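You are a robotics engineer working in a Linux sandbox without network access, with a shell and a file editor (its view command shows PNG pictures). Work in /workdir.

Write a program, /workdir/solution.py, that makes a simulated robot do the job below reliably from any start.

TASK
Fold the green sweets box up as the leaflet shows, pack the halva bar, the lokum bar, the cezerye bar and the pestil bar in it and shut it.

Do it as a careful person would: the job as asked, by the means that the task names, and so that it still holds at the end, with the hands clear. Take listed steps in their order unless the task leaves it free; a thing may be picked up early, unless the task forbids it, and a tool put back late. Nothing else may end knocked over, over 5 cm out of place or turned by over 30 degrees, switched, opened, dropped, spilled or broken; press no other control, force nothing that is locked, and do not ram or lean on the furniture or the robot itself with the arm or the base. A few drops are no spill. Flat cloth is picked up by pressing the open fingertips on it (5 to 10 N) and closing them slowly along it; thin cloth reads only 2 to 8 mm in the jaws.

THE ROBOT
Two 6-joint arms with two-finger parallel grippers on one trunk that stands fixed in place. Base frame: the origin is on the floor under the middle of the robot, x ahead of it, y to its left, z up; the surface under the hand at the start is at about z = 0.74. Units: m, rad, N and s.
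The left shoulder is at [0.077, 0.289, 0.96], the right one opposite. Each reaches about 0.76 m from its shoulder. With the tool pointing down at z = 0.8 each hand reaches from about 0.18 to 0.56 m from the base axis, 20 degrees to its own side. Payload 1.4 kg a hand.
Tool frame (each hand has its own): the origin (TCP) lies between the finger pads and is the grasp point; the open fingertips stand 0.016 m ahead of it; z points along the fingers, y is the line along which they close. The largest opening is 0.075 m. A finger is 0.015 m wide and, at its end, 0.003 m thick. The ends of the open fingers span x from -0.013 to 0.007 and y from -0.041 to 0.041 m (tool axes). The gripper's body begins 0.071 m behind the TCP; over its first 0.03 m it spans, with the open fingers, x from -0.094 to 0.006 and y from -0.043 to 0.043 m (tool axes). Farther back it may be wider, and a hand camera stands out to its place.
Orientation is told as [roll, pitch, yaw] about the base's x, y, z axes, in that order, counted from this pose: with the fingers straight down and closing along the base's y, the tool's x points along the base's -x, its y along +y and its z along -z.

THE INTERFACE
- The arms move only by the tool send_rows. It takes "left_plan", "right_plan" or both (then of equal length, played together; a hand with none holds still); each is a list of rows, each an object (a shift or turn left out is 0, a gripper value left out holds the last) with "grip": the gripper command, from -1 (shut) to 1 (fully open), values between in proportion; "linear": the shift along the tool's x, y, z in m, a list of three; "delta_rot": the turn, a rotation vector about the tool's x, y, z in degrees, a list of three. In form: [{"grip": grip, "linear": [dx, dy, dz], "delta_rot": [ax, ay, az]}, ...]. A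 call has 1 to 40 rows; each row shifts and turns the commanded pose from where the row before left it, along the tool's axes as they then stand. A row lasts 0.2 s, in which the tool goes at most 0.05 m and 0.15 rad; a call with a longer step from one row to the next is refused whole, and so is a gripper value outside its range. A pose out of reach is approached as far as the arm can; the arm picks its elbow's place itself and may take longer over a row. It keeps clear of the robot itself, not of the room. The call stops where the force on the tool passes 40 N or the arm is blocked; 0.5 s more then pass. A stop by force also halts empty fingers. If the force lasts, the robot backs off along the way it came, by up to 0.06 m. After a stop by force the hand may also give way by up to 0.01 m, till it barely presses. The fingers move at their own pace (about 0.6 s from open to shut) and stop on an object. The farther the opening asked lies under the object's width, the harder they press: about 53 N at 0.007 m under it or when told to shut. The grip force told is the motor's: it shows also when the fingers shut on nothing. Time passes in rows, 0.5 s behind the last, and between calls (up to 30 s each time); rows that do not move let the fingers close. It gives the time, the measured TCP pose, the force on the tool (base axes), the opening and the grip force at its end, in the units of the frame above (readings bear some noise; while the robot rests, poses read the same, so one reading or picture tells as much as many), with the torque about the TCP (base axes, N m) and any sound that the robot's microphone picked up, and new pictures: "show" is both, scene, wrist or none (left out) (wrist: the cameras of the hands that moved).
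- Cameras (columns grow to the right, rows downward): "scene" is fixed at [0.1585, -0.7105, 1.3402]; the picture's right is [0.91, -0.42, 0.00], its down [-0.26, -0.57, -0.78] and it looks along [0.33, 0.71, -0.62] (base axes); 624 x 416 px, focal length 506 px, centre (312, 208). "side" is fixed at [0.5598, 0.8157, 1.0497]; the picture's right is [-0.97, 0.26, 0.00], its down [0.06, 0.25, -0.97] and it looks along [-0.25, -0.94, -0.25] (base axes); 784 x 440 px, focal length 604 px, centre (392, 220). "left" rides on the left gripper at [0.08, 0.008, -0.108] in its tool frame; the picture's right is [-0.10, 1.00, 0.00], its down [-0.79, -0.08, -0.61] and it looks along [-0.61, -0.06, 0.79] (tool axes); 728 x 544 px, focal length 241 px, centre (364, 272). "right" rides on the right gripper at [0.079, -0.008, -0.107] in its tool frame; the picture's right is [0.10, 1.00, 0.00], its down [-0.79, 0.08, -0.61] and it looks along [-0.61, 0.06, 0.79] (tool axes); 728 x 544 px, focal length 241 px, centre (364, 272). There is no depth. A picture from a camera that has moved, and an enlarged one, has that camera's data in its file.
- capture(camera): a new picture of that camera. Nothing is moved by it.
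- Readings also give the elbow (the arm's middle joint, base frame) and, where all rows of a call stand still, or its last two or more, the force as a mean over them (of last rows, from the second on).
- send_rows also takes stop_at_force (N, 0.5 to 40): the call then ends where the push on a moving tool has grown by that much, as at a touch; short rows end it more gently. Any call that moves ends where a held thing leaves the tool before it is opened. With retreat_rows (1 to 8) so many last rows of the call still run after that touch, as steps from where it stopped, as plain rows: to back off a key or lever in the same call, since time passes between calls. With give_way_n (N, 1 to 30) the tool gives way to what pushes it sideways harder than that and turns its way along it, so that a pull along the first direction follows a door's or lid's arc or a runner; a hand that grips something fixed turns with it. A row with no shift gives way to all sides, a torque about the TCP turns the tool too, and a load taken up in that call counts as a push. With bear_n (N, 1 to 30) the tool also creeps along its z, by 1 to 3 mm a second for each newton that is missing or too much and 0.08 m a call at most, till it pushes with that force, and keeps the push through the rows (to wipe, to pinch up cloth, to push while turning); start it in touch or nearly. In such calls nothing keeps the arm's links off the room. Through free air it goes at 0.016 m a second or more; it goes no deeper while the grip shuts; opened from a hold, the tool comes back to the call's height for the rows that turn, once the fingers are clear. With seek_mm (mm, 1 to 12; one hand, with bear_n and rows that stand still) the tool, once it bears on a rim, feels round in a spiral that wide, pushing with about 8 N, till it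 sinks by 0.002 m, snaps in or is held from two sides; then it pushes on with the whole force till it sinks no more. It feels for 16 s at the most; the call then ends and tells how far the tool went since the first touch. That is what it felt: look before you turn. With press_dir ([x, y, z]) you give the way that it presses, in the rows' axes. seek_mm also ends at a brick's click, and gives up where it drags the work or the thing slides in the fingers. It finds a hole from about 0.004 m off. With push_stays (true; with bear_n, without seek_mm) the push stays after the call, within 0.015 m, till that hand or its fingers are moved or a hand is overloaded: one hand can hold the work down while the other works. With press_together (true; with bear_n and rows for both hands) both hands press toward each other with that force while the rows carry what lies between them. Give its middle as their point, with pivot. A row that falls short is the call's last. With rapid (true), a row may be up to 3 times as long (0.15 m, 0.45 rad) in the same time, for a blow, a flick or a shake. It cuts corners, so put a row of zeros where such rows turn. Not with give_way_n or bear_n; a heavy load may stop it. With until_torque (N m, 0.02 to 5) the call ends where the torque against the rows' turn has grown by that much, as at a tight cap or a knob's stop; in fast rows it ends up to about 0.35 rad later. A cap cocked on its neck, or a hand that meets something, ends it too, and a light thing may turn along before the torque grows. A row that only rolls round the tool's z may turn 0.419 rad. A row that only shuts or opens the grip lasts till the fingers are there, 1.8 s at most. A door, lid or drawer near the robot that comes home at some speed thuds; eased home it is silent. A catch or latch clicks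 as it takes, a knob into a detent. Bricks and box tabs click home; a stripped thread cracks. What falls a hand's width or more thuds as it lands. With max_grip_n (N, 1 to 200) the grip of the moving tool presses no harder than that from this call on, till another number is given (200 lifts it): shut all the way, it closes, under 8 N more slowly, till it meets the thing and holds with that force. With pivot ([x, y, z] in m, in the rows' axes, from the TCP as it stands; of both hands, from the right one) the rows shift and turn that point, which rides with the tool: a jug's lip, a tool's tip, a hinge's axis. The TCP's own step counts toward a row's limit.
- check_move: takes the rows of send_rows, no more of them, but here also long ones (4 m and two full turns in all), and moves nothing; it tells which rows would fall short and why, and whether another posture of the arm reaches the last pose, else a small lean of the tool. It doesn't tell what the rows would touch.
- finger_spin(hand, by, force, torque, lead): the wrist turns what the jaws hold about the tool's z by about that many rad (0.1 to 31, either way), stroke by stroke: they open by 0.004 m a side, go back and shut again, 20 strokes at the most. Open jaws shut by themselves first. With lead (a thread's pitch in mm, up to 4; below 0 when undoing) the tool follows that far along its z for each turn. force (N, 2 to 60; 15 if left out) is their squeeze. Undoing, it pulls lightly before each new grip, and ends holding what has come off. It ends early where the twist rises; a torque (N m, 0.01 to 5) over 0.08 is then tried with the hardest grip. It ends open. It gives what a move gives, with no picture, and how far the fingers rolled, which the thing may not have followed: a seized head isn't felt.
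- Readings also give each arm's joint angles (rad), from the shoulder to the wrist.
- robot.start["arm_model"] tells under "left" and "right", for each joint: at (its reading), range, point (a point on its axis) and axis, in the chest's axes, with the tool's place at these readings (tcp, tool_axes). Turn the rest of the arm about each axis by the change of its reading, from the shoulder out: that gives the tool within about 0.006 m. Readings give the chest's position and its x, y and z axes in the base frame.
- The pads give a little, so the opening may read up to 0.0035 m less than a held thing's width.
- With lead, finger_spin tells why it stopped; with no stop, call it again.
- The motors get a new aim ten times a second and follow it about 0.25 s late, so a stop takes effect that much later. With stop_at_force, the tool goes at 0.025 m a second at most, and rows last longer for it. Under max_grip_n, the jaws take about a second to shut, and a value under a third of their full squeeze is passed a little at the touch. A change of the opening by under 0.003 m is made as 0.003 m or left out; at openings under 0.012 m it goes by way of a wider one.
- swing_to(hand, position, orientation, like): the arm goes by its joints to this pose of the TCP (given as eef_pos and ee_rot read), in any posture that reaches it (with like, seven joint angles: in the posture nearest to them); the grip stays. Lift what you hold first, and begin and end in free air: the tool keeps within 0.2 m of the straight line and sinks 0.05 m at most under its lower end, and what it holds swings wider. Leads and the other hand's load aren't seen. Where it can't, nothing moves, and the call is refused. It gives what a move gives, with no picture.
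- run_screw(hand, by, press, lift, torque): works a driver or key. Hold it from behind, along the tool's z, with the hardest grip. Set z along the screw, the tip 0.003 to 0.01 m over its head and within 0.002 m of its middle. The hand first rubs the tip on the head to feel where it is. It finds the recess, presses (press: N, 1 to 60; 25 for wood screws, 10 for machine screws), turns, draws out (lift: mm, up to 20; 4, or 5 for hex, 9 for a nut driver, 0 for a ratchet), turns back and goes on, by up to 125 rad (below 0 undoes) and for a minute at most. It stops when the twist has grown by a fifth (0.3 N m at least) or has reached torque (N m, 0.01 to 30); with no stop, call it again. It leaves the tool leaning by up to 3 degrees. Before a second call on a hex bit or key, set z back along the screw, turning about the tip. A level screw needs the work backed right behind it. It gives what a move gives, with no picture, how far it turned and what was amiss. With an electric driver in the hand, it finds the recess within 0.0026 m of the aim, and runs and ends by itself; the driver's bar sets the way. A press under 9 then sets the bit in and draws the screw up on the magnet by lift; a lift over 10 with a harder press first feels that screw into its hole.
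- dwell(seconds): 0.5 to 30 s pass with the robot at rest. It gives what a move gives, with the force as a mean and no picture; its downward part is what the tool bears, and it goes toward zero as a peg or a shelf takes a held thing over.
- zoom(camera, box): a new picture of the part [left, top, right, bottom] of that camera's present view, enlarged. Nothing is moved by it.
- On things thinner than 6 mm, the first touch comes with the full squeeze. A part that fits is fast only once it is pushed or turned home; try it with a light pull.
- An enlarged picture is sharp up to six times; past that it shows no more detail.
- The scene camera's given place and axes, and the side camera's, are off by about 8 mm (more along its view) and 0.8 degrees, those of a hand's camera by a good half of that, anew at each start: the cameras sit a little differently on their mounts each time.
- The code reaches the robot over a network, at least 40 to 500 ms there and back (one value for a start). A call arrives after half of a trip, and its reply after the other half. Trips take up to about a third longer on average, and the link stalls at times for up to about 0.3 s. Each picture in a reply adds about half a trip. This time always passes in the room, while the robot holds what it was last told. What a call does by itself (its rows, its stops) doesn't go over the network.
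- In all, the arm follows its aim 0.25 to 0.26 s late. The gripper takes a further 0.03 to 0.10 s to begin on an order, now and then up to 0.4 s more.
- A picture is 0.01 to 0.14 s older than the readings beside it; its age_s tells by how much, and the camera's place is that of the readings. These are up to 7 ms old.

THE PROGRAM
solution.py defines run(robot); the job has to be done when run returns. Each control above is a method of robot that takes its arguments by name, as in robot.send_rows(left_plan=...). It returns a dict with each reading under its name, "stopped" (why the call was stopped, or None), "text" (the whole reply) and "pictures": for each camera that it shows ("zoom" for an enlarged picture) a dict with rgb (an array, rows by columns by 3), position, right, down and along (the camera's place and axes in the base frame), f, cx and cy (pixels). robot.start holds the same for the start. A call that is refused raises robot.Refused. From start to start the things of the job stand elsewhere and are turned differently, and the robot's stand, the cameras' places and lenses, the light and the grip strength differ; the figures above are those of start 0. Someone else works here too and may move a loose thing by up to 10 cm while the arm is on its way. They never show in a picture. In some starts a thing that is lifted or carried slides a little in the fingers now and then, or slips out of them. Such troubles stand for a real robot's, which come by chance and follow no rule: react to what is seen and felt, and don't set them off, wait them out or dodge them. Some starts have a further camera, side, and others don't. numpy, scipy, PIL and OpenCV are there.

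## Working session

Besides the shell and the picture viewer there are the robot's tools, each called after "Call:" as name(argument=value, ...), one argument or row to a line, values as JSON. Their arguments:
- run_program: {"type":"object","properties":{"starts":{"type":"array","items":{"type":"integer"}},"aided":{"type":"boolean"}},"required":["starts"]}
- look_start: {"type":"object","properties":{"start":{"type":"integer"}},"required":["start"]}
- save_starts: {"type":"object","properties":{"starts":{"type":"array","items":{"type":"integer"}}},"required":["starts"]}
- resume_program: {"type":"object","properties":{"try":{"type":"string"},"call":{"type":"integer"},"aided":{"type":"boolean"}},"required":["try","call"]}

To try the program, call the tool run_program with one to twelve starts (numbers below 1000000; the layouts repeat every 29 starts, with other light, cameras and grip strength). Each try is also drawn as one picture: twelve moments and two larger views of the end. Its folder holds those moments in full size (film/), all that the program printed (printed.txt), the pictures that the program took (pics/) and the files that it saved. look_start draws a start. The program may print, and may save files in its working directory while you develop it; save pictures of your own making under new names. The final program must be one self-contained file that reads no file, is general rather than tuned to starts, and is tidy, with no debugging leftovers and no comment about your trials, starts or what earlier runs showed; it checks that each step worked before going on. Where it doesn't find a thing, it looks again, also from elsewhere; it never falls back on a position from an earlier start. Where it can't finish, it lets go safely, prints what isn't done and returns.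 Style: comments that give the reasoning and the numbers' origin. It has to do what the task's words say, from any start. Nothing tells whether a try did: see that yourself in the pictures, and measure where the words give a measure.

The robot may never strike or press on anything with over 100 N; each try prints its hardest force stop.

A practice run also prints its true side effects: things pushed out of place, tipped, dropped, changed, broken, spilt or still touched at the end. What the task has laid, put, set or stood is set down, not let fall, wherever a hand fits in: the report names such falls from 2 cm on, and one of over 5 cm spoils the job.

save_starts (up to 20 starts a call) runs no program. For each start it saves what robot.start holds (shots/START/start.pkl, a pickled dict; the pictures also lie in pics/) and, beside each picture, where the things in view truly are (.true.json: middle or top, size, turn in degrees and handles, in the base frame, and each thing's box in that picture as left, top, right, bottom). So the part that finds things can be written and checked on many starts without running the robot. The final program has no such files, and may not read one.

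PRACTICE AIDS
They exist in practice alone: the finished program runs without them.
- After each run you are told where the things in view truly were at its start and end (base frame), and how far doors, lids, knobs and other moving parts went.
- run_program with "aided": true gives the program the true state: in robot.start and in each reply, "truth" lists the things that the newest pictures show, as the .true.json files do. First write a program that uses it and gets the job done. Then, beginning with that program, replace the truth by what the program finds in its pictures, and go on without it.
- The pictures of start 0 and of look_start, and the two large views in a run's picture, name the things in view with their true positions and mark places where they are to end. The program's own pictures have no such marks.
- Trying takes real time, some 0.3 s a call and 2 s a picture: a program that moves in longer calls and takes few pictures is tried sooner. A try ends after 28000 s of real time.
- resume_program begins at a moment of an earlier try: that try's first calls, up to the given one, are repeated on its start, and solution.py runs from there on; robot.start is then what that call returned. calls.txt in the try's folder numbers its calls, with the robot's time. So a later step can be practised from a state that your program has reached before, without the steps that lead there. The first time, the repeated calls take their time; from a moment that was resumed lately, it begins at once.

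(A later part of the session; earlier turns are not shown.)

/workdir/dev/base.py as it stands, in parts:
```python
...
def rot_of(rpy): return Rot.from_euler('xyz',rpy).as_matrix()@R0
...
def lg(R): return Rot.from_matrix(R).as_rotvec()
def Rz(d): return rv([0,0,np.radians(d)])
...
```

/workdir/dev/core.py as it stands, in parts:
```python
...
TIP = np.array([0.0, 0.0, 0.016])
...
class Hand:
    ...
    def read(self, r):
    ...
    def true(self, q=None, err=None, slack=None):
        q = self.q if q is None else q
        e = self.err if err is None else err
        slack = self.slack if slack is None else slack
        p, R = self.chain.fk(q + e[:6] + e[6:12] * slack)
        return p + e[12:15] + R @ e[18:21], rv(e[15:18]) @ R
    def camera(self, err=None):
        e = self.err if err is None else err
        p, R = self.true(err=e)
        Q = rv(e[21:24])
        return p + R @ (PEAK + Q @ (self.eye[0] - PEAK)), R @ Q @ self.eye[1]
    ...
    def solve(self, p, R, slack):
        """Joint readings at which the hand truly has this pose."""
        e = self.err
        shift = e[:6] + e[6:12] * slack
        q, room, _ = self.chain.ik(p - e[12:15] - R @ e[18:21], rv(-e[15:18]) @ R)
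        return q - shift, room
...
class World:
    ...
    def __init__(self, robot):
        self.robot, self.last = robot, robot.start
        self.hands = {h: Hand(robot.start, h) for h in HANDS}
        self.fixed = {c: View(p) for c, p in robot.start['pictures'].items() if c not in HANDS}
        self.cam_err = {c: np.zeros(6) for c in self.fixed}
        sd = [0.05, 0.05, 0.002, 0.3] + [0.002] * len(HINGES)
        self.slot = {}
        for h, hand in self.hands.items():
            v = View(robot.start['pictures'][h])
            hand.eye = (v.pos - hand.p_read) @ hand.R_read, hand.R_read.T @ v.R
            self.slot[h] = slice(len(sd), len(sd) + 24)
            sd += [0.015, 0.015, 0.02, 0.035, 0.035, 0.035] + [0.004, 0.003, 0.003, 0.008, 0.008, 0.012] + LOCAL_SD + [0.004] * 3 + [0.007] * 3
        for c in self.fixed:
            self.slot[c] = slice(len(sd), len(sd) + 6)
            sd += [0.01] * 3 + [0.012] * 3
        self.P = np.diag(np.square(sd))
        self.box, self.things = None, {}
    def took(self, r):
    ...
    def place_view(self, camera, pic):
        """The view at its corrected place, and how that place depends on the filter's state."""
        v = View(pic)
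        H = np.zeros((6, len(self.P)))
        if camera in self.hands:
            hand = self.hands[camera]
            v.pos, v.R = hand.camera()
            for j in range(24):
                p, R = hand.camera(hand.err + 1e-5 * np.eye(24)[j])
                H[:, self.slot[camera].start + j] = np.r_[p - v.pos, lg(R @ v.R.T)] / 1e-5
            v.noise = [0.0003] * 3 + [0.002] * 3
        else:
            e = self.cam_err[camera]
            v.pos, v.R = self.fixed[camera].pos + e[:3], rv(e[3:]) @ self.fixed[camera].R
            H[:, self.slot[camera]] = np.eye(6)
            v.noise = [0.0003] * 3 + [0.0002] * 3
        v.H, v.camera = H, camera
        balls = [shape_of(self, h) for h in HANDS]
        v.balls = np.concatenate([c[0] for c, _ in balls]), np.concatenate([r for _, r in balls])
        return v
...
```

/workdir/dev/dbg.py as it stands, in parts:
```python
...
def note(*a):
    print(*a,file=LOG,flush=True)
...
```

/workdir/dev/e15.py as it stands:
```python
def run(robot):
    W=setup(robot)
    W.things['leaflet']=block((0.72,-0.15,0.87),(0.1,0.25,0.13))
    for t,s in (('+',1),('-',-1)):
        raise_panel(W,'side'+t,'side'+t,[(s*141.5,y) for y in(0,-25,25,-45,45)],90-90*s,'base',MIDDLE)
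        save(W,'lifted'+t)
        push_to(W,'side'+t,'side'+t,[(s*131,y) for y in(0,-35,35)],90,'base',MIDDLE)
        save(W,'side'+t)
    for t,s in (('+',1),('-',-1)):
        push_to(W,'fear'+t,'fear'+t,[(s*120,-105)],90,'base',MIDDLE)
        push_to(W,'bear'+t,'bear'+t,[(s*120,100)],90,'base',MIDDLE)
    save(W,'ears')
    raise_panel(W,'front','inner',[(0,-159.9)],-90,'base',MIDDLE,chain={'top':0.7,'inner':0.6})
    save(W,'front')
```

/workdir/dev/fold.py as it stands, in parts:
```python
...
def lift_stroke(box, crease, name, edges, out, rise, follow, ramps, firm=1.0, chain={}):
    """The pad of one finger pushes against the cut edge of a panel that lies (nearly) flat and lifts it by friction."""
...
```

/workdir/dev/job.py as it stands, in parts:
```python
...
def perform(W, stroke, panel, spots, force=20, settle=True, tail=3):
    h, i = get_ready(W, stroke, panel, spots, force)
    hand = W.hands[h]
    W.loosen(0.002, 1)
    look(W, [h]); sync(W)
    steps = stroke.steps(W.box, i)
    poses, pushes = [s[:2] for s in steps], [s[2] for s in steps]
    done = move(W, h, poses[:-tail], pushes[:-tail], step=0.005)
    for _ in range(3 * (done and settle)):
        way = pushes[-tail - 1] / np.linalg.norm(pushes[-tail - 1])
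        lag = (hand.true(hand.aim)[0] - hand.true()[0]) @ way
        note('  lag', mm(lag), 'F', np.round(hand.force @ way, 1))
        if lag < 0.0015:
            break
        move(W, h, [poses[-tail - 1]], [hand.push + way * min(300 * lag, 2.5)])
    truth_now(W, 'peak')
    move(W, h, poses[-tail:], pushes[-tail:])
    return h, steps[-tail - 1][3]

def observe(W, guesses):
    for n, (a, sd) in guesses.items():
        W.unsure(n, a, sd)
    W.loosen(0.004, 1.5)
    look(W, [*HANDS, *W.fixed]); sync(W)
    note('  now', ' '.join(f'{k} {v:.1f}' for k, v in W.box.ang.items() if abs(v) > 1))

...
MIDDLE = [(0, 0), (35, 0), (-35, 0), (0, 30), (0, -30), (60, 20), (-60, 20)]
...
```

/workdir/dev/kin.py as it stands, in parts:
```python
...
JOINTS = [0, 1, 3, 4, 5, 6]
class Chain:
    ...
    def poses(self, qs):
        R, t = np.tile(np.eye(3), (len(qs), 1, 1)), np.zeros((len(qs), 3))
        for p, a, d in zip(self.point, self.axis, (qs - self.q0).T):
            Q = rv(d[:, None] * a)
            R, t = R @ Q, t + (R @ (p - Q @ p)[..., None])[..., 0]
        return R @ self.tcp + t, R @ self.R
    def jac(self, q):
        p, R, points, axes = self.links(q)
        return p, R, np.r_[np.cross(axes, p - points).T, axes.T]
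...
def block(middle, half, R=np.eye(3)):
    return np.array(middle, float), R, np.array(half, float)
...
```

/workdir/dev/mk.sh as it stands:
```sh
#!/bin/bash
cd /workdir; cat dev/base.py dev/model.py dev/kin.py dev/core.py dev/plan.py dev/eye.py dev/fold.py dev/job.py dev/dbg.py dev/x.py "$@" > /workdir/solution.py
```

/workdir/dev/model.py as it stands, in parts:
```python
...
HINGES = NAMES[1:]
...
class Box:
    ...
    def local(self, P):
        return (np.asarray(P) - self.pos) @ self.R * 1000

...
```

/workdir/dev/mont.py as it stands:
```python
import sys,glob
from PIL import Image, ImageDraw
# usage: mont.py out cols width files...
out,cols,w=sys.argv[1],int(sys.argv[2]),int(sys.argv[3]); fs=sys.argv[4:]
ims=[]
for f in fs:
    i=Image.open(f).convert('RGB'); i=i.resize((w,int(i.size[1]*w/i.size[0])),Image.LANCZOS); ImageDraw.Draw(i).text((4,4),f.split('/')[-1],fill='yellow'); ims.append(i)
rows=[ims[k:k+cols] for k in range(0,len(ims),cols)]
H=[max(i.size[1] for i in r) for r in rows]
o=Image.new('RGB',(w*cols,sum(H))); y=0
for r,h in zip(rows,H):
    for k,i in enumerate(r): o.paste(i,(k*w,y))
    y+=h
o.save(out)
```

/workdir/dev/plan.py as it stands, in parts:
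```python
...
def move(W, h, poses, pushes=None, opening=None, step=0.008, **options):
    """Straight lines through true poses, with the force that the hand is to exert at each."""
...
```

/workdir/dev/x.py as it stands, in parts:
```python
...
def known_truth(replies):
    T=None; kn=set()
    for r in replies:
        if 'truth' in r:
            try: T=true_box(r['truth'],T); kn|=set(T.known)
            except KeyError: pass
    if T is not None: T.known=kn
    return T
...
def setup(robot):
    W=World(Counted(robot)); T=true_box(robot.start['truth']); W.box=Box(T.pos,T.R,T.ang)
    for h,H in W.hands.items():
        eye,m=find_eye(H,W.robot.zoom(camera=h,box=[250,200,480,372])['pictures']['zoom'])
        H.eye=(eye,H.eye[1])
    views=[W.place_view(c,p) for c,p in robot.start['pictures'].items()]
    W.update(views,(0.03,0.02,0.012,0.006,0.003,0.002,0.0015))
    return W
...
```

Call:
run_program(
  starts=[20],
  aided=true,
)

```text
start 20: the program crashed; ended at 14 s after 7 calls; force stops 0; side effects: none; picture: runs/024_start20/film.png
truly, at the start (base frame, m): green sweets box middle [0.354, -0.071, 0.741], turned 0.0 degrees; halva bar middle [0.273, 0.258, 0.749], turned -1.0 degrees; green sweets box inside top [0.354, -0.069, 0.743], turned 0.0 degrees; lokum bar middle [0.446, 0.293, 0.749], turned 77.0 degrees; cezerye bar middle [0.25, -0.302, 0.749], turned -4.0 degrees; pestil bar middle [0.401, -0.289, 0.749], turned -174.0 degrees; green sweets box inner wall middle [0.354, -0.212, 0.741], turned to 0.0 degrees (shut 90.0, open 0.0); green sweets box wall top middle [0.354, -0.186, 0.741], turned to -0.0 degrees (shut 90.0, open 0.0); green sweets box front wall middle [0.354, -0.16, 0.741], turned to -0.0 degrees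 (shut 90.0, open 0.0); green sweets box left front ear middle [0.235, -0.163, 0.741], turned to -0.0 degrees (shut 90.0, open 0.0); green sweets box left lid wing middle [0.245, 0.105, 0.741], turned to 0.0 degrees (shut 90.0, open 0.0); green sweets box left back ear middle [0.235, 0.018, 0.741], turned to 0.0 degrees (shut 90.0, open 0.0); green sweets box lid middle [0.354, 0.102, 0.741], turned to -0.0 degrees (shut 90.0, open 0.0); green sweets box back wall middle [0.354, 0.018, 0.741], turned to -0.0 degrees (shut 90.0, open 0.0); green sweets box right front ear middle [0.473, -0.163, 0.741], turned to -0.0 degrees (shut 90.0, open 0.0); green sweets box left side middle [0.235, -0.071, 0.741], turned to 0.0 degrees (shut 90.0, open 0.0)
truly, at the end (base frame, m): green sweets box middle [0.354, -0.071, 0.741], turned 0.0 degrees; halva bar middle [0.273, 0.258, 0.749], turned -1.0 degrees; green sweets box inside top [0.354, -0.069, 0.743], turned 0.0 degrees; lokum bar middle [0.446, 0.293, 0.749], turned 77.0 degrees; cezerye bar middle [0.25, -0.302, 0.749], turned -4.0 degrees; pestil bar middle [0.401, -0.289, 0.749], turned -174.0 degrees; green sweets box right side middle [0.473, -0.071, 0.741], turned to 0.0 degrees (shut 90.0, open 0.0); green sweets box back wall middle [0.354, 0.018, 0.741], turned to -0.0 degrees (shut 90.0, open 0.0); green sweets box right back ear middle [0.473, 0.018, 0.741], turned to 0.0 degrees (shut 90.0, open 0.0); green sweets box front wall middle [0.354, -0.16, 0.741], turned to -0.0 degrees (shut 90.0, open 0.0); green sweets box right front ear middle [0.473, -0.163, 0.741], turned to -0.0 degrees (shut 90.0, open 0.0); green sweets box wall top middle [0.354, -0.186, 0.741], turned to -0.0 degrees (shut 90.0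, open 0.0); green sweets box left side middle [0.235, -0.071, 0.741], turned to 0.0 degrees (shut 90.0, open 0.0); leaflet middle [0.621, -0.108, 0.873], turned -100.0 degrees; green sweets box inner wall middle [0.354, -0.212, 0.741], turned to 0.0 degrees (shut 90.0, open 0.0); green sweets box left back ear middle [0.235, 0.018, 0.741], turned to 0.0 degrees (shut 90.0, open 0.0)
truly, parts that move: green sweets box inner wall turns from 90 (shut) to 0 (open) degrees: 0 at the start, 0 to 0 on the way, 0 at the end; green sweets box wall top turns from 90 (shut) to 0 (open) degrees: -0 at the start, -0 to -0 on the way, -0 at the end; green sweets box front wall turns from 90 (shut) to 0 (open) degrees: -0 at the start, -0 to -0 on the way, -0 at the end; green sweets box left front ear turns from 90 (shut) to 0 (open) degrees: -0 at the start, -0 to -0 on the way, -0 at the end; green sweets box left lid wing turns from 90 (shut) to 0 (open) degrees: 0 at the start, 0 to 0 on the way, 0 at the end; green sweets box left back ear turns from 90 (shut) to 0 (open) degrees: 0 at the start, 0 to 0 on the way, 0 at the end; green sweets box lid turns from 90 (shut) to 0 (open) degrees: -0 at the start, -0 to -0 on the way, -0 at the end; green sweets box back wall turns from 90 (shut) to 0 (open) degrees: -0 at the start, -0 to -0 on the way, -0 at the end
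Traceback (most recent call last):
  File "solution.py", line 1138, in run
    raise_panel(W,'side'+t,'side'+t,[(s*141.5,y) for y in(0,-25,25,-45,45)],90-90*s,'base',MIDDLE)
    ~~~~~~~~~~~^^^^^^^^^^^^^^^^^^^^^^^^^^^^^^^^^^^^^^^^^^^^^^^^^^^^^^^^^^^^^^^^^^^^^^^^^^^^^^^^^^^
  File "solution.py", line 1040, in raise_panel
    h, peak = perform(W, stroke, panel, spots, settle=False)
              ~~~~~~~^^^^^^^^^^^^^^^^^^^^^^^^^^^^^^^^^^^^^^^
  File "solution.py", line 1001, in perform
    h, i = get_ready(W, stroke, panel, spots, force)
           ~~~~~~~~~^^^^^^^^^^^^^^^^^^^^^^^^^^^^^^^^
  File "solution.py", line 936, in get_ready
    press(W, g, (p, R), panel, force)
    ~~~~~^^^^^^^^^^^^^^^^^^^^^^^^^^^^
  File "solution.py", line 884, in press
    look(W, [h])
    ~~~~^^^^^^^^
  File "solution.py", line 1109, in look
    rs.append(W.took(W.robot.capture(camera=c))); ns.append((c,W.robot.n))
              ~~~~~~^^^^^^^^^^^^^^^^^^^^^^^^^^^
  File "solution.py", line 448, in took
    hand.read(r)
    ~~~~~~~~~^^^
  File "solution.py", line 352, in read
    self.p_read, self.R_read = np.array(r[self.name + '_eef_pos'], float), rot_of(r[self.name + '_ee_rot'])
                                        ~^^^^^^^^^^^^^^^^^^^^^^^^
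KeyError: 'left_eef_pos'
```

```bash
cd /workdir; R=$(ls -d runs/* | tail -1); cut -c1-170 $R/log.txt | head -100; tail -5 $R/printed.txt
```

```text
LIFT side+ -0.0
READY right 56 0.98
    ~~~~~~~~~^^^
  File "solution.py", line 352, in read
    self.p_read, self.R_read = np.array(r[self.name + '_eef_pos'], float), rot_of(r[self.name + '_ee_rot'])
                                        ~^^^^^^^^^^^^^^^^^^^^^^^^
KeyError: 'left_eef_pos'
```

```bash
cd /workdir; python3 - <<'E'
s=open('dev/x.py').read()
s=s.replace("rs.append(W.took(W.robot.capture(camera=c)))","rs.append(W.robot.capture(camera=c))")
open('dev/x.py','w').write(s)
s=open('dev/core.py').read()
s=s.replace("""        self.p_read, self.R_read = np.array(r[self.name + '_eef_pos'], float), rot_of(r[self.name + '_ee_rot'])
        q = np.array(r[self.name + '_joint angles'], float)[JOINTS]
        p, R, J = self.chain.jac(q)
        q += np.linalg.solve(J.T @ J + 1e-5 * np.eye(6), J.T @ np.r_[self.p_read - p, lg(self.R_read @ R.T)])
        self.travel = np.abs(q - self.q)
        self.slack = np.clip(self.slack + (q - self.q) / 0.012, -1, 1)
        self.q = q
        self.force = np.array(r[self.name + '_ft_force'], float)
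        self.torque = np.array(r[self.name + '_ft_torque'], float)
        self.width = float(r[self.name + '_grip_width'])
""","""        self.stands_at(np.array(r[self.name + '_eef_pos'], float), rot_of(r[self.name + '_ee_rot']), np.array(r[self.name + '_joint angles'], float)[JOINTS])
        self.force = np.array(r[self.name + '_ft_force'], float)
        self.width = float(r[self.name + '_grip_width'])
    def stands_at(self, p_read, R_read, q):
        \"\"\"The pose is told more finely than the joint angles, so these are fitted to it.\"\"\"
        self.p_read, self.R_read = p_read, R_read
        p, R, J = self.chain.jac(q)
        q = q + np.linalg.solve(J.T @ J + 1e-5 * np.eye(6), J.T @ np.r_[p_read - p, lg(R_read @ R.T)])
        self.travel = np.abs(q - self.q)
        self.slack = np.clip(self.slack + (q - self.q) / 0.012, -1, 1)
        self.q = q
""")
s=s.replace("            hand.eye = (v.pos","            hand.eye = hand.mount = (v.pos")
s=s.replace("            hand = self.hands[camera]\n            v.pos, v.R = hand.camera()","            hand = self.hands[camera]\n            R = v.R @ hand.mount[1].T\n            hand.stands_at(v.pos - R @ hand.mount[0], R, hand.q)\n            v.pos, v.R = hand.camera()")
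open('dev/core.py','w').write(s)
E
grep -l leaflet shots/*/pics/*.true.json | wc -l; grep -h -A12 '"leaflet"' shots/20/pics/*.true.json | tr -d ' \n' | cut -c1-300; echo; cat dev/t7.py | head -20
sed -i "s/block((0.72,-0.15,0.87),(0.1,0.25,0.13))/block((0.66,-0.115,0.873),(0.21,0.0965,0.133),Rz(-100))/" dev/e15.py; dev/mk.sh dev/e15.py
```

```text
0

import sys,json,glob; sys.path.insert(0,'dev')
from rect import *
ims=[]
for s in map(int,sys.argv[2:]):
    k=0.4
    xs=np.arange(0.8,0.0,-0.001/k); ys=np.arange(0.55,-0.55,-0.001/k)
    Y,X=np.meshgrid(ys,xs); P=np.stack([X,Y,0*X+0.742],-1)
    out=np.zeros(X.shape+(3,),np.uint8)
    for c in ('side','scene','left','right'):
        p=load(f'shots/{s}/pics/000_{c}.png'); uv=(proj(p,P)-0.5).astype(np.float32)
        im=cv2.remap(p['rgb'],uv[...,0],uv[...,1],cv2.INTER_LINEAR); H,W=p['rgb'].shape[:2]
        ok=(uv[...,0]>2)&(uv[...,0]<W-3)&(uv[...,1]>2)&(uv[...,1]<H-3)&((P-p['position'])@p['along']>0.05)&(im.max(2)>70)
        if c=='left': ok&=Y>-0.1
        if c=='right': ok&=Y<0.0
        out[ok]=im[ok]
    out=out[:,:,::-1].copy()
    for x in (0.1,0.2,0.3,0.4,0.5,0.6,0.7): cv2.line(out,(0,int((0.8-x)*1000*k)),(12,int((0.8-x)*1000*k)),(0,255,255),1)
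    for y in (0.3,-0.3): cv2.circle(out,(int((0.55-y)*1000*k),int((0.74)*1000*k)),int(490*k),(255,0,255),1)
    cv2.putText(out,str(s),(16,20),0,0.6,(0,255,255),2); ims.append(out)
cv2.imwrite(sys.argv[1],np.vstack([np.hstack(ims[i:i+3]) for i in range(0,len(ims),3)]))
```

Call:
run_program(
  starts=[20],
  aided=true,
)

```text
start 20: the program crashed; ended at 59 s after 51 calls; force stops 0; side effects: gb box is still touched; picture: runs/025_start20/film.png
truly, at the start (base frame, m): green sweets box middle [0.354, -0.071, 0.741], turned 0.0 degrees; halva bar middle [0.273, 0.258, 0.749], turned -1.0 degrees; green sweets box inside top [0.354, -0.069, 0.743], turned 0.0 degrees; lokum bar middle [0.446, 0.293, 0.749], turned 77.0 degrees; cezerye bar middle [0.25, -0.302, 0.749], turned -4.0 degrees; pestil bar middle [0.401, -0.289, 0.749], turned -174.0 degrees; green sweets box inner wall middle [0.354, -0.212, 0.741], turned to 0.0 degrees (shut 90.0, open 0.0); green sweets box wall top middle [0.354, -0.186, 0.741], turned to -0.0 degrees (shut 90.0, open 0.0); green sweets box front wall middle [0.354, -0.16, 0.741], turned to -0.0 degrees (shut 90.0, open 0.0); green sweets box left front ear middle [0.235, -0.163, 0.741], turned to -0.0 degrees (shut 90.0, open 0.0); green sweets box left lid wing middle [0.245, 0.105, 0.741], turned to 0.0 degrees (shut 90.0, open 0.0); green sweets box left back ear middle [0.235, 0.018, 0.741], turned to 0.0 degrees (shut 90.0, open 0.0); green sweets box lid middle [0.354, 0.102, 0.741], turned to -0.0 degrees (shut 90.0, open 0.0); green sweets box back wall middle [0.354, 0.018, 0.741], turned to -0.0 degrees (shut 90.0, open 0.0); green sweets box right front ear middle [0.473, -0.163, 0.741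], turned to -0.0 degrees (shut 90.0, open 0.0); green sweets box left side middle [0.235, -0.071, 0.741], turned to 0.0 degrees (shut 90.0, open 0.0)
truly, at the end (base frame, m): green sweets box middle [0.356, -0.071, 0.741], turned 0.0 degrees; halva bar middle [0.273, 0.258, 0.749], turned -1.0 degrees; green sweets box inside top [0.356, -0.069, 0.743], turned 0.0 degrees; lokum bar middle [0.446, 0.293, 0.749], turned 77.0 degrees; cezerye bar middle [0.25, -0.302, 0.749], turned -4.0 degrees; pestil bar middle [0.401, -0.289, 0.749], turned -174.0 degrees; green sweets box right side middle [0.475, -0.072, 0.742], turned to 0.0 degrees (shut 90.0, open 0.0); green sweets box right back ear middle [0.475, 0.017, 0.742], turned to 0.1 degrees (shut 90.0, open 0.0); green sweets box back wall middle [0.356, 0.018, 0.742], turned to 0.0 degrees (shut 90.0, open 0.0); green sweets box front wall middle [0.356, -0.16, 0.742], turned to 0.0 degrees (shut 90.0, open 0.0); green sweets box left side middle [0.237, -0.071, 0.742], turned to 0.0 degrees (shut 90.0, open 0.0); green sweets box wall top middle [0.356, -0.186, 0.742], turned to -0.0 degrees (shut 90.0, open 0.0); green sweets box right front ear middle [0.475, -0.163, 0.742], turned to 0.0 degrees (shut 90.0, open 0.0); green sweets box left back ear middle [0.237, 0.018, 0.742], turned to 0.0 degrees (shut 90.0, open 0.0); green sweets box inner wall middle [0.356, -0.212, 0.742], turned to -0.0 degrees (shut 90.0, open 0.0); green sweets box left front ear middle [0.237, -0.163, 0.742], turned to 0.0 degrees (shut 90.0, open 0.0)
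truly, parts that move: green sweets box inner wall turns from 90 (shut) to 0 (open) degrees: 0 at the start, 0 to 0 on the way, -0 at the end; green sweets box wall top turns from 90 (shut) to 0 (open) degrees: -0 at the start, -0 to -0 on the way, -0 at the end; green sweets box front wall turns from 90 (shut) to 0 (open) degrees: -0 at the start, -0 to -0 on the way, 0 at the end; green sweets box left front ear turns from 90 (shut) to 0 (open) degrees: -0 at the start, -0 to -0 on the way, 0 at the end; green sweets box left lid wing turns from 90 (shut) to 0 (open) degrees: 0 at the start, 0 to 0 on the way, 0 at the end; green sweets box left back ear turns from 90 (shut) to 0 (open) degrees: 0 at the start, 0 to 0 on the way, 0 at the end; green sweets box lid turns from 90 (shut) to 0 (open) degrees: -0 at the start, -0 to -0 on the way, -0 at the end; green sweets box back wall turns from 90 (shut) to 0 (open) degrees: -0 at the start, -0 to -0 on the way, 0 at the end
Traceback (most recent call last):
  File "solution.py", line 1141, in run
    raise_panel(W,'side'+t,'side'+t,[(s*141.5,y) for y in(0,-25,25,-45,45)],90-90*s,'base',MIDDLE)
    ~~~~~~~~~~~^^^^^^^^^^^^^^^^^^^^^^^^^^^^^^^^^^^^^^^^^^^^^^^^^^^^^^^^^^^^^^^^^^^^^^^^^^^^^^^^^^^
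  File "solution.py", line 1045, in raise_panel
    raise Trouble('would not lift')
<run_path>.Trouble: would not lift
```

```bash
cd /workdir; R=$(ls -d runs/* | tail -1); cut -c1-170 $R/log.txt | head -100
```

```text
LIFT side+ -0.0
READY right 186 0.66
look 7 left (103, 115) off [4.0, 2.0, -0.0] 0 
look 9 right (116, 143) off [1.0, 0.0, -0.0] 0 
TRUE peak 13  [354.0, -71.0] 0 0
look 15 left right scene side (582, 729) off [3.0, 0.0, -0.0] 0 
  now 
LIFT side+ 0.4
READY right 186 0.8 holder stays 1.11
look 20 right (120, 143) off [2.0, -1.0, -0.0] 0 
TRUE peak 24  [354.0, -71.0] 0 0
look 26 left right scene side (581, 734) off [2.0, -1.0, -0.0] 0 
  now 
LIFT side+ 0.6
READY right 186 0.8 holder stays 1.11
look 31 right (121, 145) off [2.0, -1.0, -0.0] 0 
TRUE peak 35  [355.0, -71.0] 0 0
look 37 left right scene side (571, 731) off [3.0, -1.0, -0.0] 0 
  now 
LIFT side+ 0.7
READY right 186 0.8 holder stays 1.11
look 42 right (119, 144) off [2.0, -1.0, -0.0] 0 
TRUE peak 46  [355.0, -71.0] 0 0
look 48 left right scene side (577, 729) off [2.0, -1.0, -0.0] 0 
  now 
```

```bash
cd /workdir; cat >> dev/x.py <<'E'
NS=[0]
def trace(W,h,poses,pushes,step=0.005,every=1):
    H=W.hands[h]
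    for n in range(0,len(poses),every):
        ok=move(W,h,poses[n:n+every],pushes[n:n+every],step=step)
        r=W.robot.zoom(camera=h,box=[214,150,514,374]); cv2.imwrite(f's_{NS[0]:03d}.png',r['pictures']['zoom']['rgb'][:,:,::-1]); NS[0]+=1
        T=known_truth([r]); p,R=H.true(); pa,Ra=H.true(H.aim)
        note('   s',NS[0]-1,'tip',np.round(W.box.local(p+R@TIP),1).tolist(),'lag',np.round((pa+Ra@TIP-p-R@TIP)@W.box.R*1000,1).tolist(),'push',np.round(H.push@W.box.R).tolist(),'F',np.round(-H.force@W.box.R).tolist(),
             '' if T is None else ' '.join(f'{k} {T.ang[k]:.0f}' for k in HINGES if k in T.known and abs(T.ang[k]-W.box.ang[k])>1))
        if not ok: break
    return ok
TRACE=[0]
E
python3 - <<'E'
s=open('/workdir/dev/job.py').read()
s=s.replace("    done = move(W, h, poses[:-tail], pushes[:-tail], step=0.005)\n","    done = trace(W, h, poses[:-tail], pushes[:-tail], every=TRACE[0]) if TRACE[0] else move(W, h, poses[:-tail], pushes[:-tail], step=0.005)\n")
open('/workdir/dev/job.py','w').write(s)
E
cat > dev/e16.py <<'E'
def run(robot):
    W=setup(robot); TRACE[0]=1
    W.things['leaflet']=block((0.66,-0.115,0.873),(0.21,0.0965,0.133),Rz(-100))
    for ramp,firm in((-5,1.0),(-5,0.7),(2,1.0)):
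        note('TEST',ramp,firm)
        stroke=lift_stroke(W.box,'side+','side+',[(141.5,y) for y in(0,-25,25,-45,45)],0,27,0.8,(ramp,),firm)
        h,peak=perform(W,stroke,'base',MIDDLE,settle=False); observe(W,{'side+':(8,8)})
        if W.box.ang['side+']>3: break
E
dev/mk.sh dev/e16.py
```

```text
(no output)
```

Call:
run_program(
  starts=[20],
  aided=true,
)

```text
start 20: the program crashed; ended at 58 s after 63 calls; force stops 0; side effects: gb box is still touched; picture: runs/026_start20/film.png
truly, at the start (base frame, m): green sweets box middle [0.354, -0.071, 0.741], turned 0.0 degrees; halva bar middle [0.273, 0.258, 0.749], turned -1.0 degrees; green sweets box inside top [0.354, -0.069, 0.743], turned 0.0 degrees; lokum bar middle [0.446, 0.293, 0.749], turned 77.0 degrees; cezerye bar middle [0.25, -0.302, 0.749], turned -4.0 degrees; pestil bar middle [0.401, -0.289, 0.749], turned -174.0 degrees; green sweets box inner wall middle [0.354, -0.212, 0.741], turned to 0.0 degrees (shut 90.0, open 0.0); green sweets box wall top middle [0.354, -0.186, 0.741], turned to -0.0 degrees (shut 90.0, open 0.0); green sweets box front wall middle [0.354, -0.16, 0.741], turned to -0.0 degrees (shut 90.0, open 0.0); green sweets box left front ear middle [0.235, -0.163, 0.741], turned to -0.0 degrees (shut 90.0, open 0.0); green sweets box left lid wing middle [0.245, 0.105, 0.741], turned to 0.0 degrees (shut 90.0, open 0.0); green sweets box left back ear middle [0.235, 0.018, 0.741], turned to 0.0 degrees (shut 90.0, open 0.0); green sweets box lid middle [0.354, 0.102, 0.741], turned to -0.0 degrees (shut 90.0, open 0.0); green sweets box back wall middle [0.354, 0.018, 0.741], turned to -0.0 degrees (shut 90.0, open 0.0); green sweets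 box right front ear middle [0.473, -0.163, 0.741], turned to -0.0 degrees (shut 90.0, open 0.0); green sweets box left side middle [0.235, -0.071, 0.741], turned to 0.0 degrees (shut 90.0, open 0.0)
truly, at the end (base frame, m): green sweets box middle [0.355, -0.071, 0.741], turned 0.0 degrees; halva bar middle [0.273, 0.258, 0.749], turned -1.0 degrees; green sweets box inside top [0.355, -0.069, 0.743], turned 0.0 degrees; lokum bar middle [0.446, 0.293, 0.749], turned 77.0 degrees; cezerye bar middle [0.25, -0.302, 0.749], turned -4.0 degrees; pestil bar middle [0.401, -0.289, 0.749], turned -174.0 degrees; green sweets box right side middle [0.474, -0.071, 0.742], turned to 0.0 degrees (shut 90.0, open 0.0); green sweets box right back ear middle [0.474, 0.017, 0.742], turned to 0.0 degrees (shut 90.0, open 0.0); green sweets box back wall middle [0.355, 0.018, 0.742], turned to 0.0 degrees (shut 90.0, open 0.0); green sweets box front wall middle [0.355, -0.16, 0.742], turned to 0.0 degrees (shut 90.0, open 0.0); green sweets box left side middle [0.236, -0.071, 0.742], turned to 0.1 degrees (shut 90.0, open 0.0); green sweets box wall top middle [0.355, -0.186, 0.742], turned to -0.0 degrees (shut 90.0, open 0.0); green sweets box right front ear middle [0.474, -0.163, 0.742], turned to 0.0 degrees (shut 90.0, open 0.0); green sweets box left back ear middle [0.236, 0.018, 0.742], turned to 0.0 degrees (shut 90.0, open 0.0); leaflet middle [0.621, -0.108, 0.873], turned -100.0 degrees; green sweets box inner wall middle [0.355, -0.212, 0.742], turned to -0.0 degrees (shut 90.0, open 0.0)
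truly, parts that move: green sweets box inner wall turns from 90 (shut) to 0 (open) degrees: 0 at the start, 0 to 0 on the way, -0 at the end; green sweets box wall top turns from 90 (shut) to 0 (open) degrees: -0 at the start, -0 to -0 on the way, -0 at the end; green sweets box front wall turns from 90 (shut) to 0 (open) degrees: -0 at the start, -0 to -0 on the way, 0 at the end; green sweets box left front ear turns from 90 (shut) to 0 (open) degrees: -0 at the start, -0 to -0 on the way, 0 at the end; green sweets box left lid wing turns from 90 (shut) to 0 (open) degrees: 0 at the start, 0 to 0 on the way, 0 at the end; green sweets box left back ear turns from 90 (shut) to 0 (open) degrees: 0 at the start, 0 to 0 on the way, 0 at the end; green sweets box lid turns from 90 (shut) to 0 (open) degrees: -0 at the start, -0 to -0 on the way, -0 at the end; green sweets box back wall turns from 90 (shut) to 0 (open) degrees: -0 at the start, -0 to -0 on the way, 0 at the end
Traceback (most recent call last):
  File "solution.py", line 1155, in run
    h,peak=perform(W,stroke,'base',MIDDLE,settle=False); observe(W,{'side+':(8,8)})
           ~~~~~~~^^^^^^^^^^^^^^^^^^^^^^^^^^^^^^^^^^^^^
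  File "solution.py", line 1004, in perform
    h, i = get_ready(W, stroke, panel, spots, force)
           ~~~~~~~~~^^^^^^^^^^^^^^^^^^^^^^^^^^^^^^^^
  File "solution.py", line 924, in get_ready
    raise Trouble('out of reach')
<run_path>.Trouble: out of reach
```

```bash
cd /workdir; R=$(ls -d runs/* | tail -1); cut -c1-170 $R/log.txt | head -60;  python3 dev/mont.py /tmp/m.png 4 330 $R/s_00[1-4]* $R/s_01[0-3]* $R/s_019* $R/s_02[0-2]*
```

```text
TEST -5 1.0
READY right 54 0.81
look 7 left (99, 115) off [4.0, 2.0, -0.0] 0 
look 9 right (116, 143) off [1.0, 0.0, -0.0] 0 
   s 0 tip [134.9, 27.0, 15.0] lag [2.0, -1.3, 4.6] push [0.0, 0.0, 0.0] F [-10.0, -6.0, 1.0] 
   s 1 tip [133.2, 26.4, 3.0] lag [1.1, -1.0, -5.1] push [0.0, 0.0, -2.0] F [-6.0, -4.0, -9.0] 
   s 2 tip [130.0, 26.5, 4.1] lag [-1.0, -0.9, -6.7] push [-5.0, -0.0, -2.0] F [-12.0, -4.0, -4.0] 
   s 3 tip [87.0, 28.5, 2.6] lag [41.4, -1.8, -5.4] push [-13.0, -0.0, -2.0] F [-10.0, -4.0, -6.0] 
   s 4 tip [73.1, 21.7, 3.7] lag [53.6, 2.4, -2.7] push [-12.0, -0.0, 2.0] F [-8.0, -6.0, -3.0] 
   s 5 tip [69.9, 20.8, 4.3] lag [56.9, 4.7, -0.2] push [-12.0, -0.0, 3.0] F [-7.0, -6.0, -3.0] 
   s 6 tip [70.3, 21.4, 5.1] lag [55.9, 4.2, 2.2] push [-12.0, -0.0, 2.0] F [-6.0, -5.0, -4.0] 
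   s 7 tip [70.6, 21.7, 6.1] lag [54.7, 3.8, 4.4] push [-12.0, -0.0, 1.0] F [-5.0, -4.0, -5.0] 
   s 8 tip [71.1, 20.9, 6.9] lag [53.0, 4.6, 6.6] push [-12.0, -0.0, -0.0] F [-4.0, -4.0, -7.0] 
TRUE peak 30  [354.0, -71.0] 0 0
look 32 left right scene side (579, 731) off [3.0, -0.0, -0.0] 0 
  now 
TEST -5 0.7
READY right 54 0.95 holder stays 1.11
look 37 right (121, 144) off [2.0, -1.0, -0.0] 0 
   s 9 tip [135.3, 25.9, 19.3] lag [2.3, -0.5, 1.0] push [0.0, 0.0, 0.0] F [-7.0, -4.0, 0.0] 
   s 10 tip [131.6, 25.7, 2.1] lag [2.3, -0.2, -4.5] push [0.0, 0.0, -2.0] F [-1.0, -0.0, -8.0] 
   s 11 tip [124.7, 25.8, 4.6] lag [5.2, -0.5, -5.4] push [-5.0, -0.0, -2.0] F [-10.0, -3.0, -2.0] 
   s 12 tip [97.7, 26.4, 3.8] lag [31.2, -0.7, -6.2] push [-10.0, -0.0, -2.0] F [-8.0, -4.0, -4.0] 
   s 13 tip [88.6, 23.3, 4.8] lag [37.7, 1.5, -3.8] push [-8.0, -0.0, 2.0] F [-8.0, -6.0, 0.0] 
   s 14 tip [86.1, 22.5, 5.9] lag [40.6, 3.0, -1.6] push [-9.0, 0.0, 3.0] F [-7.0, -6.0, -1.0] 
   s 15 tip [85.6, 22.4, 6.7] lag [40.6, 3.1, 0.8] push [-9.0, -0.0, 3.0] F [-5.0, -5.0, -1.0] 
   s 16 tip [85.4, 22.5, 7.9] lag [39.8, 3.1, 2.8] push [-9.0, -0.0, 2.0] F [-6.0, -5.0, -2.0] 
   s 17 tip [85.4, 22.4, 8.7] lag [38.6, 3.1, 5.1] push [-9.0, 0.0, 1.0] F [-4.0, -4.0, -3.0] 
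TRUE peak 58  [355.0, -71.0] 0 0
look 60 left right scene side (581, 732) off [2.0, -1.0, -0.0] 0 
  now 
TEST 2 1.0Traceback (most recent call last):
  File "/workdir/dev/mont.py", line 7, in <module>
    i=Image.open(f).convert('RGB'); i=i.resize((w,int(i.size[1]*w/i.size[0])),Image.LANCZOS); ImageDraw.Draw(i).text((4,4),f.split('/')[-1],fill='yellow'); ims.append(i)
      ~~~~~~~~~~^^^
    fp = builtins.open(filename, "rb")
FileNotFoundError: [Errno 2] No such file or directory: 'runs/026_start20/s_019*'
```

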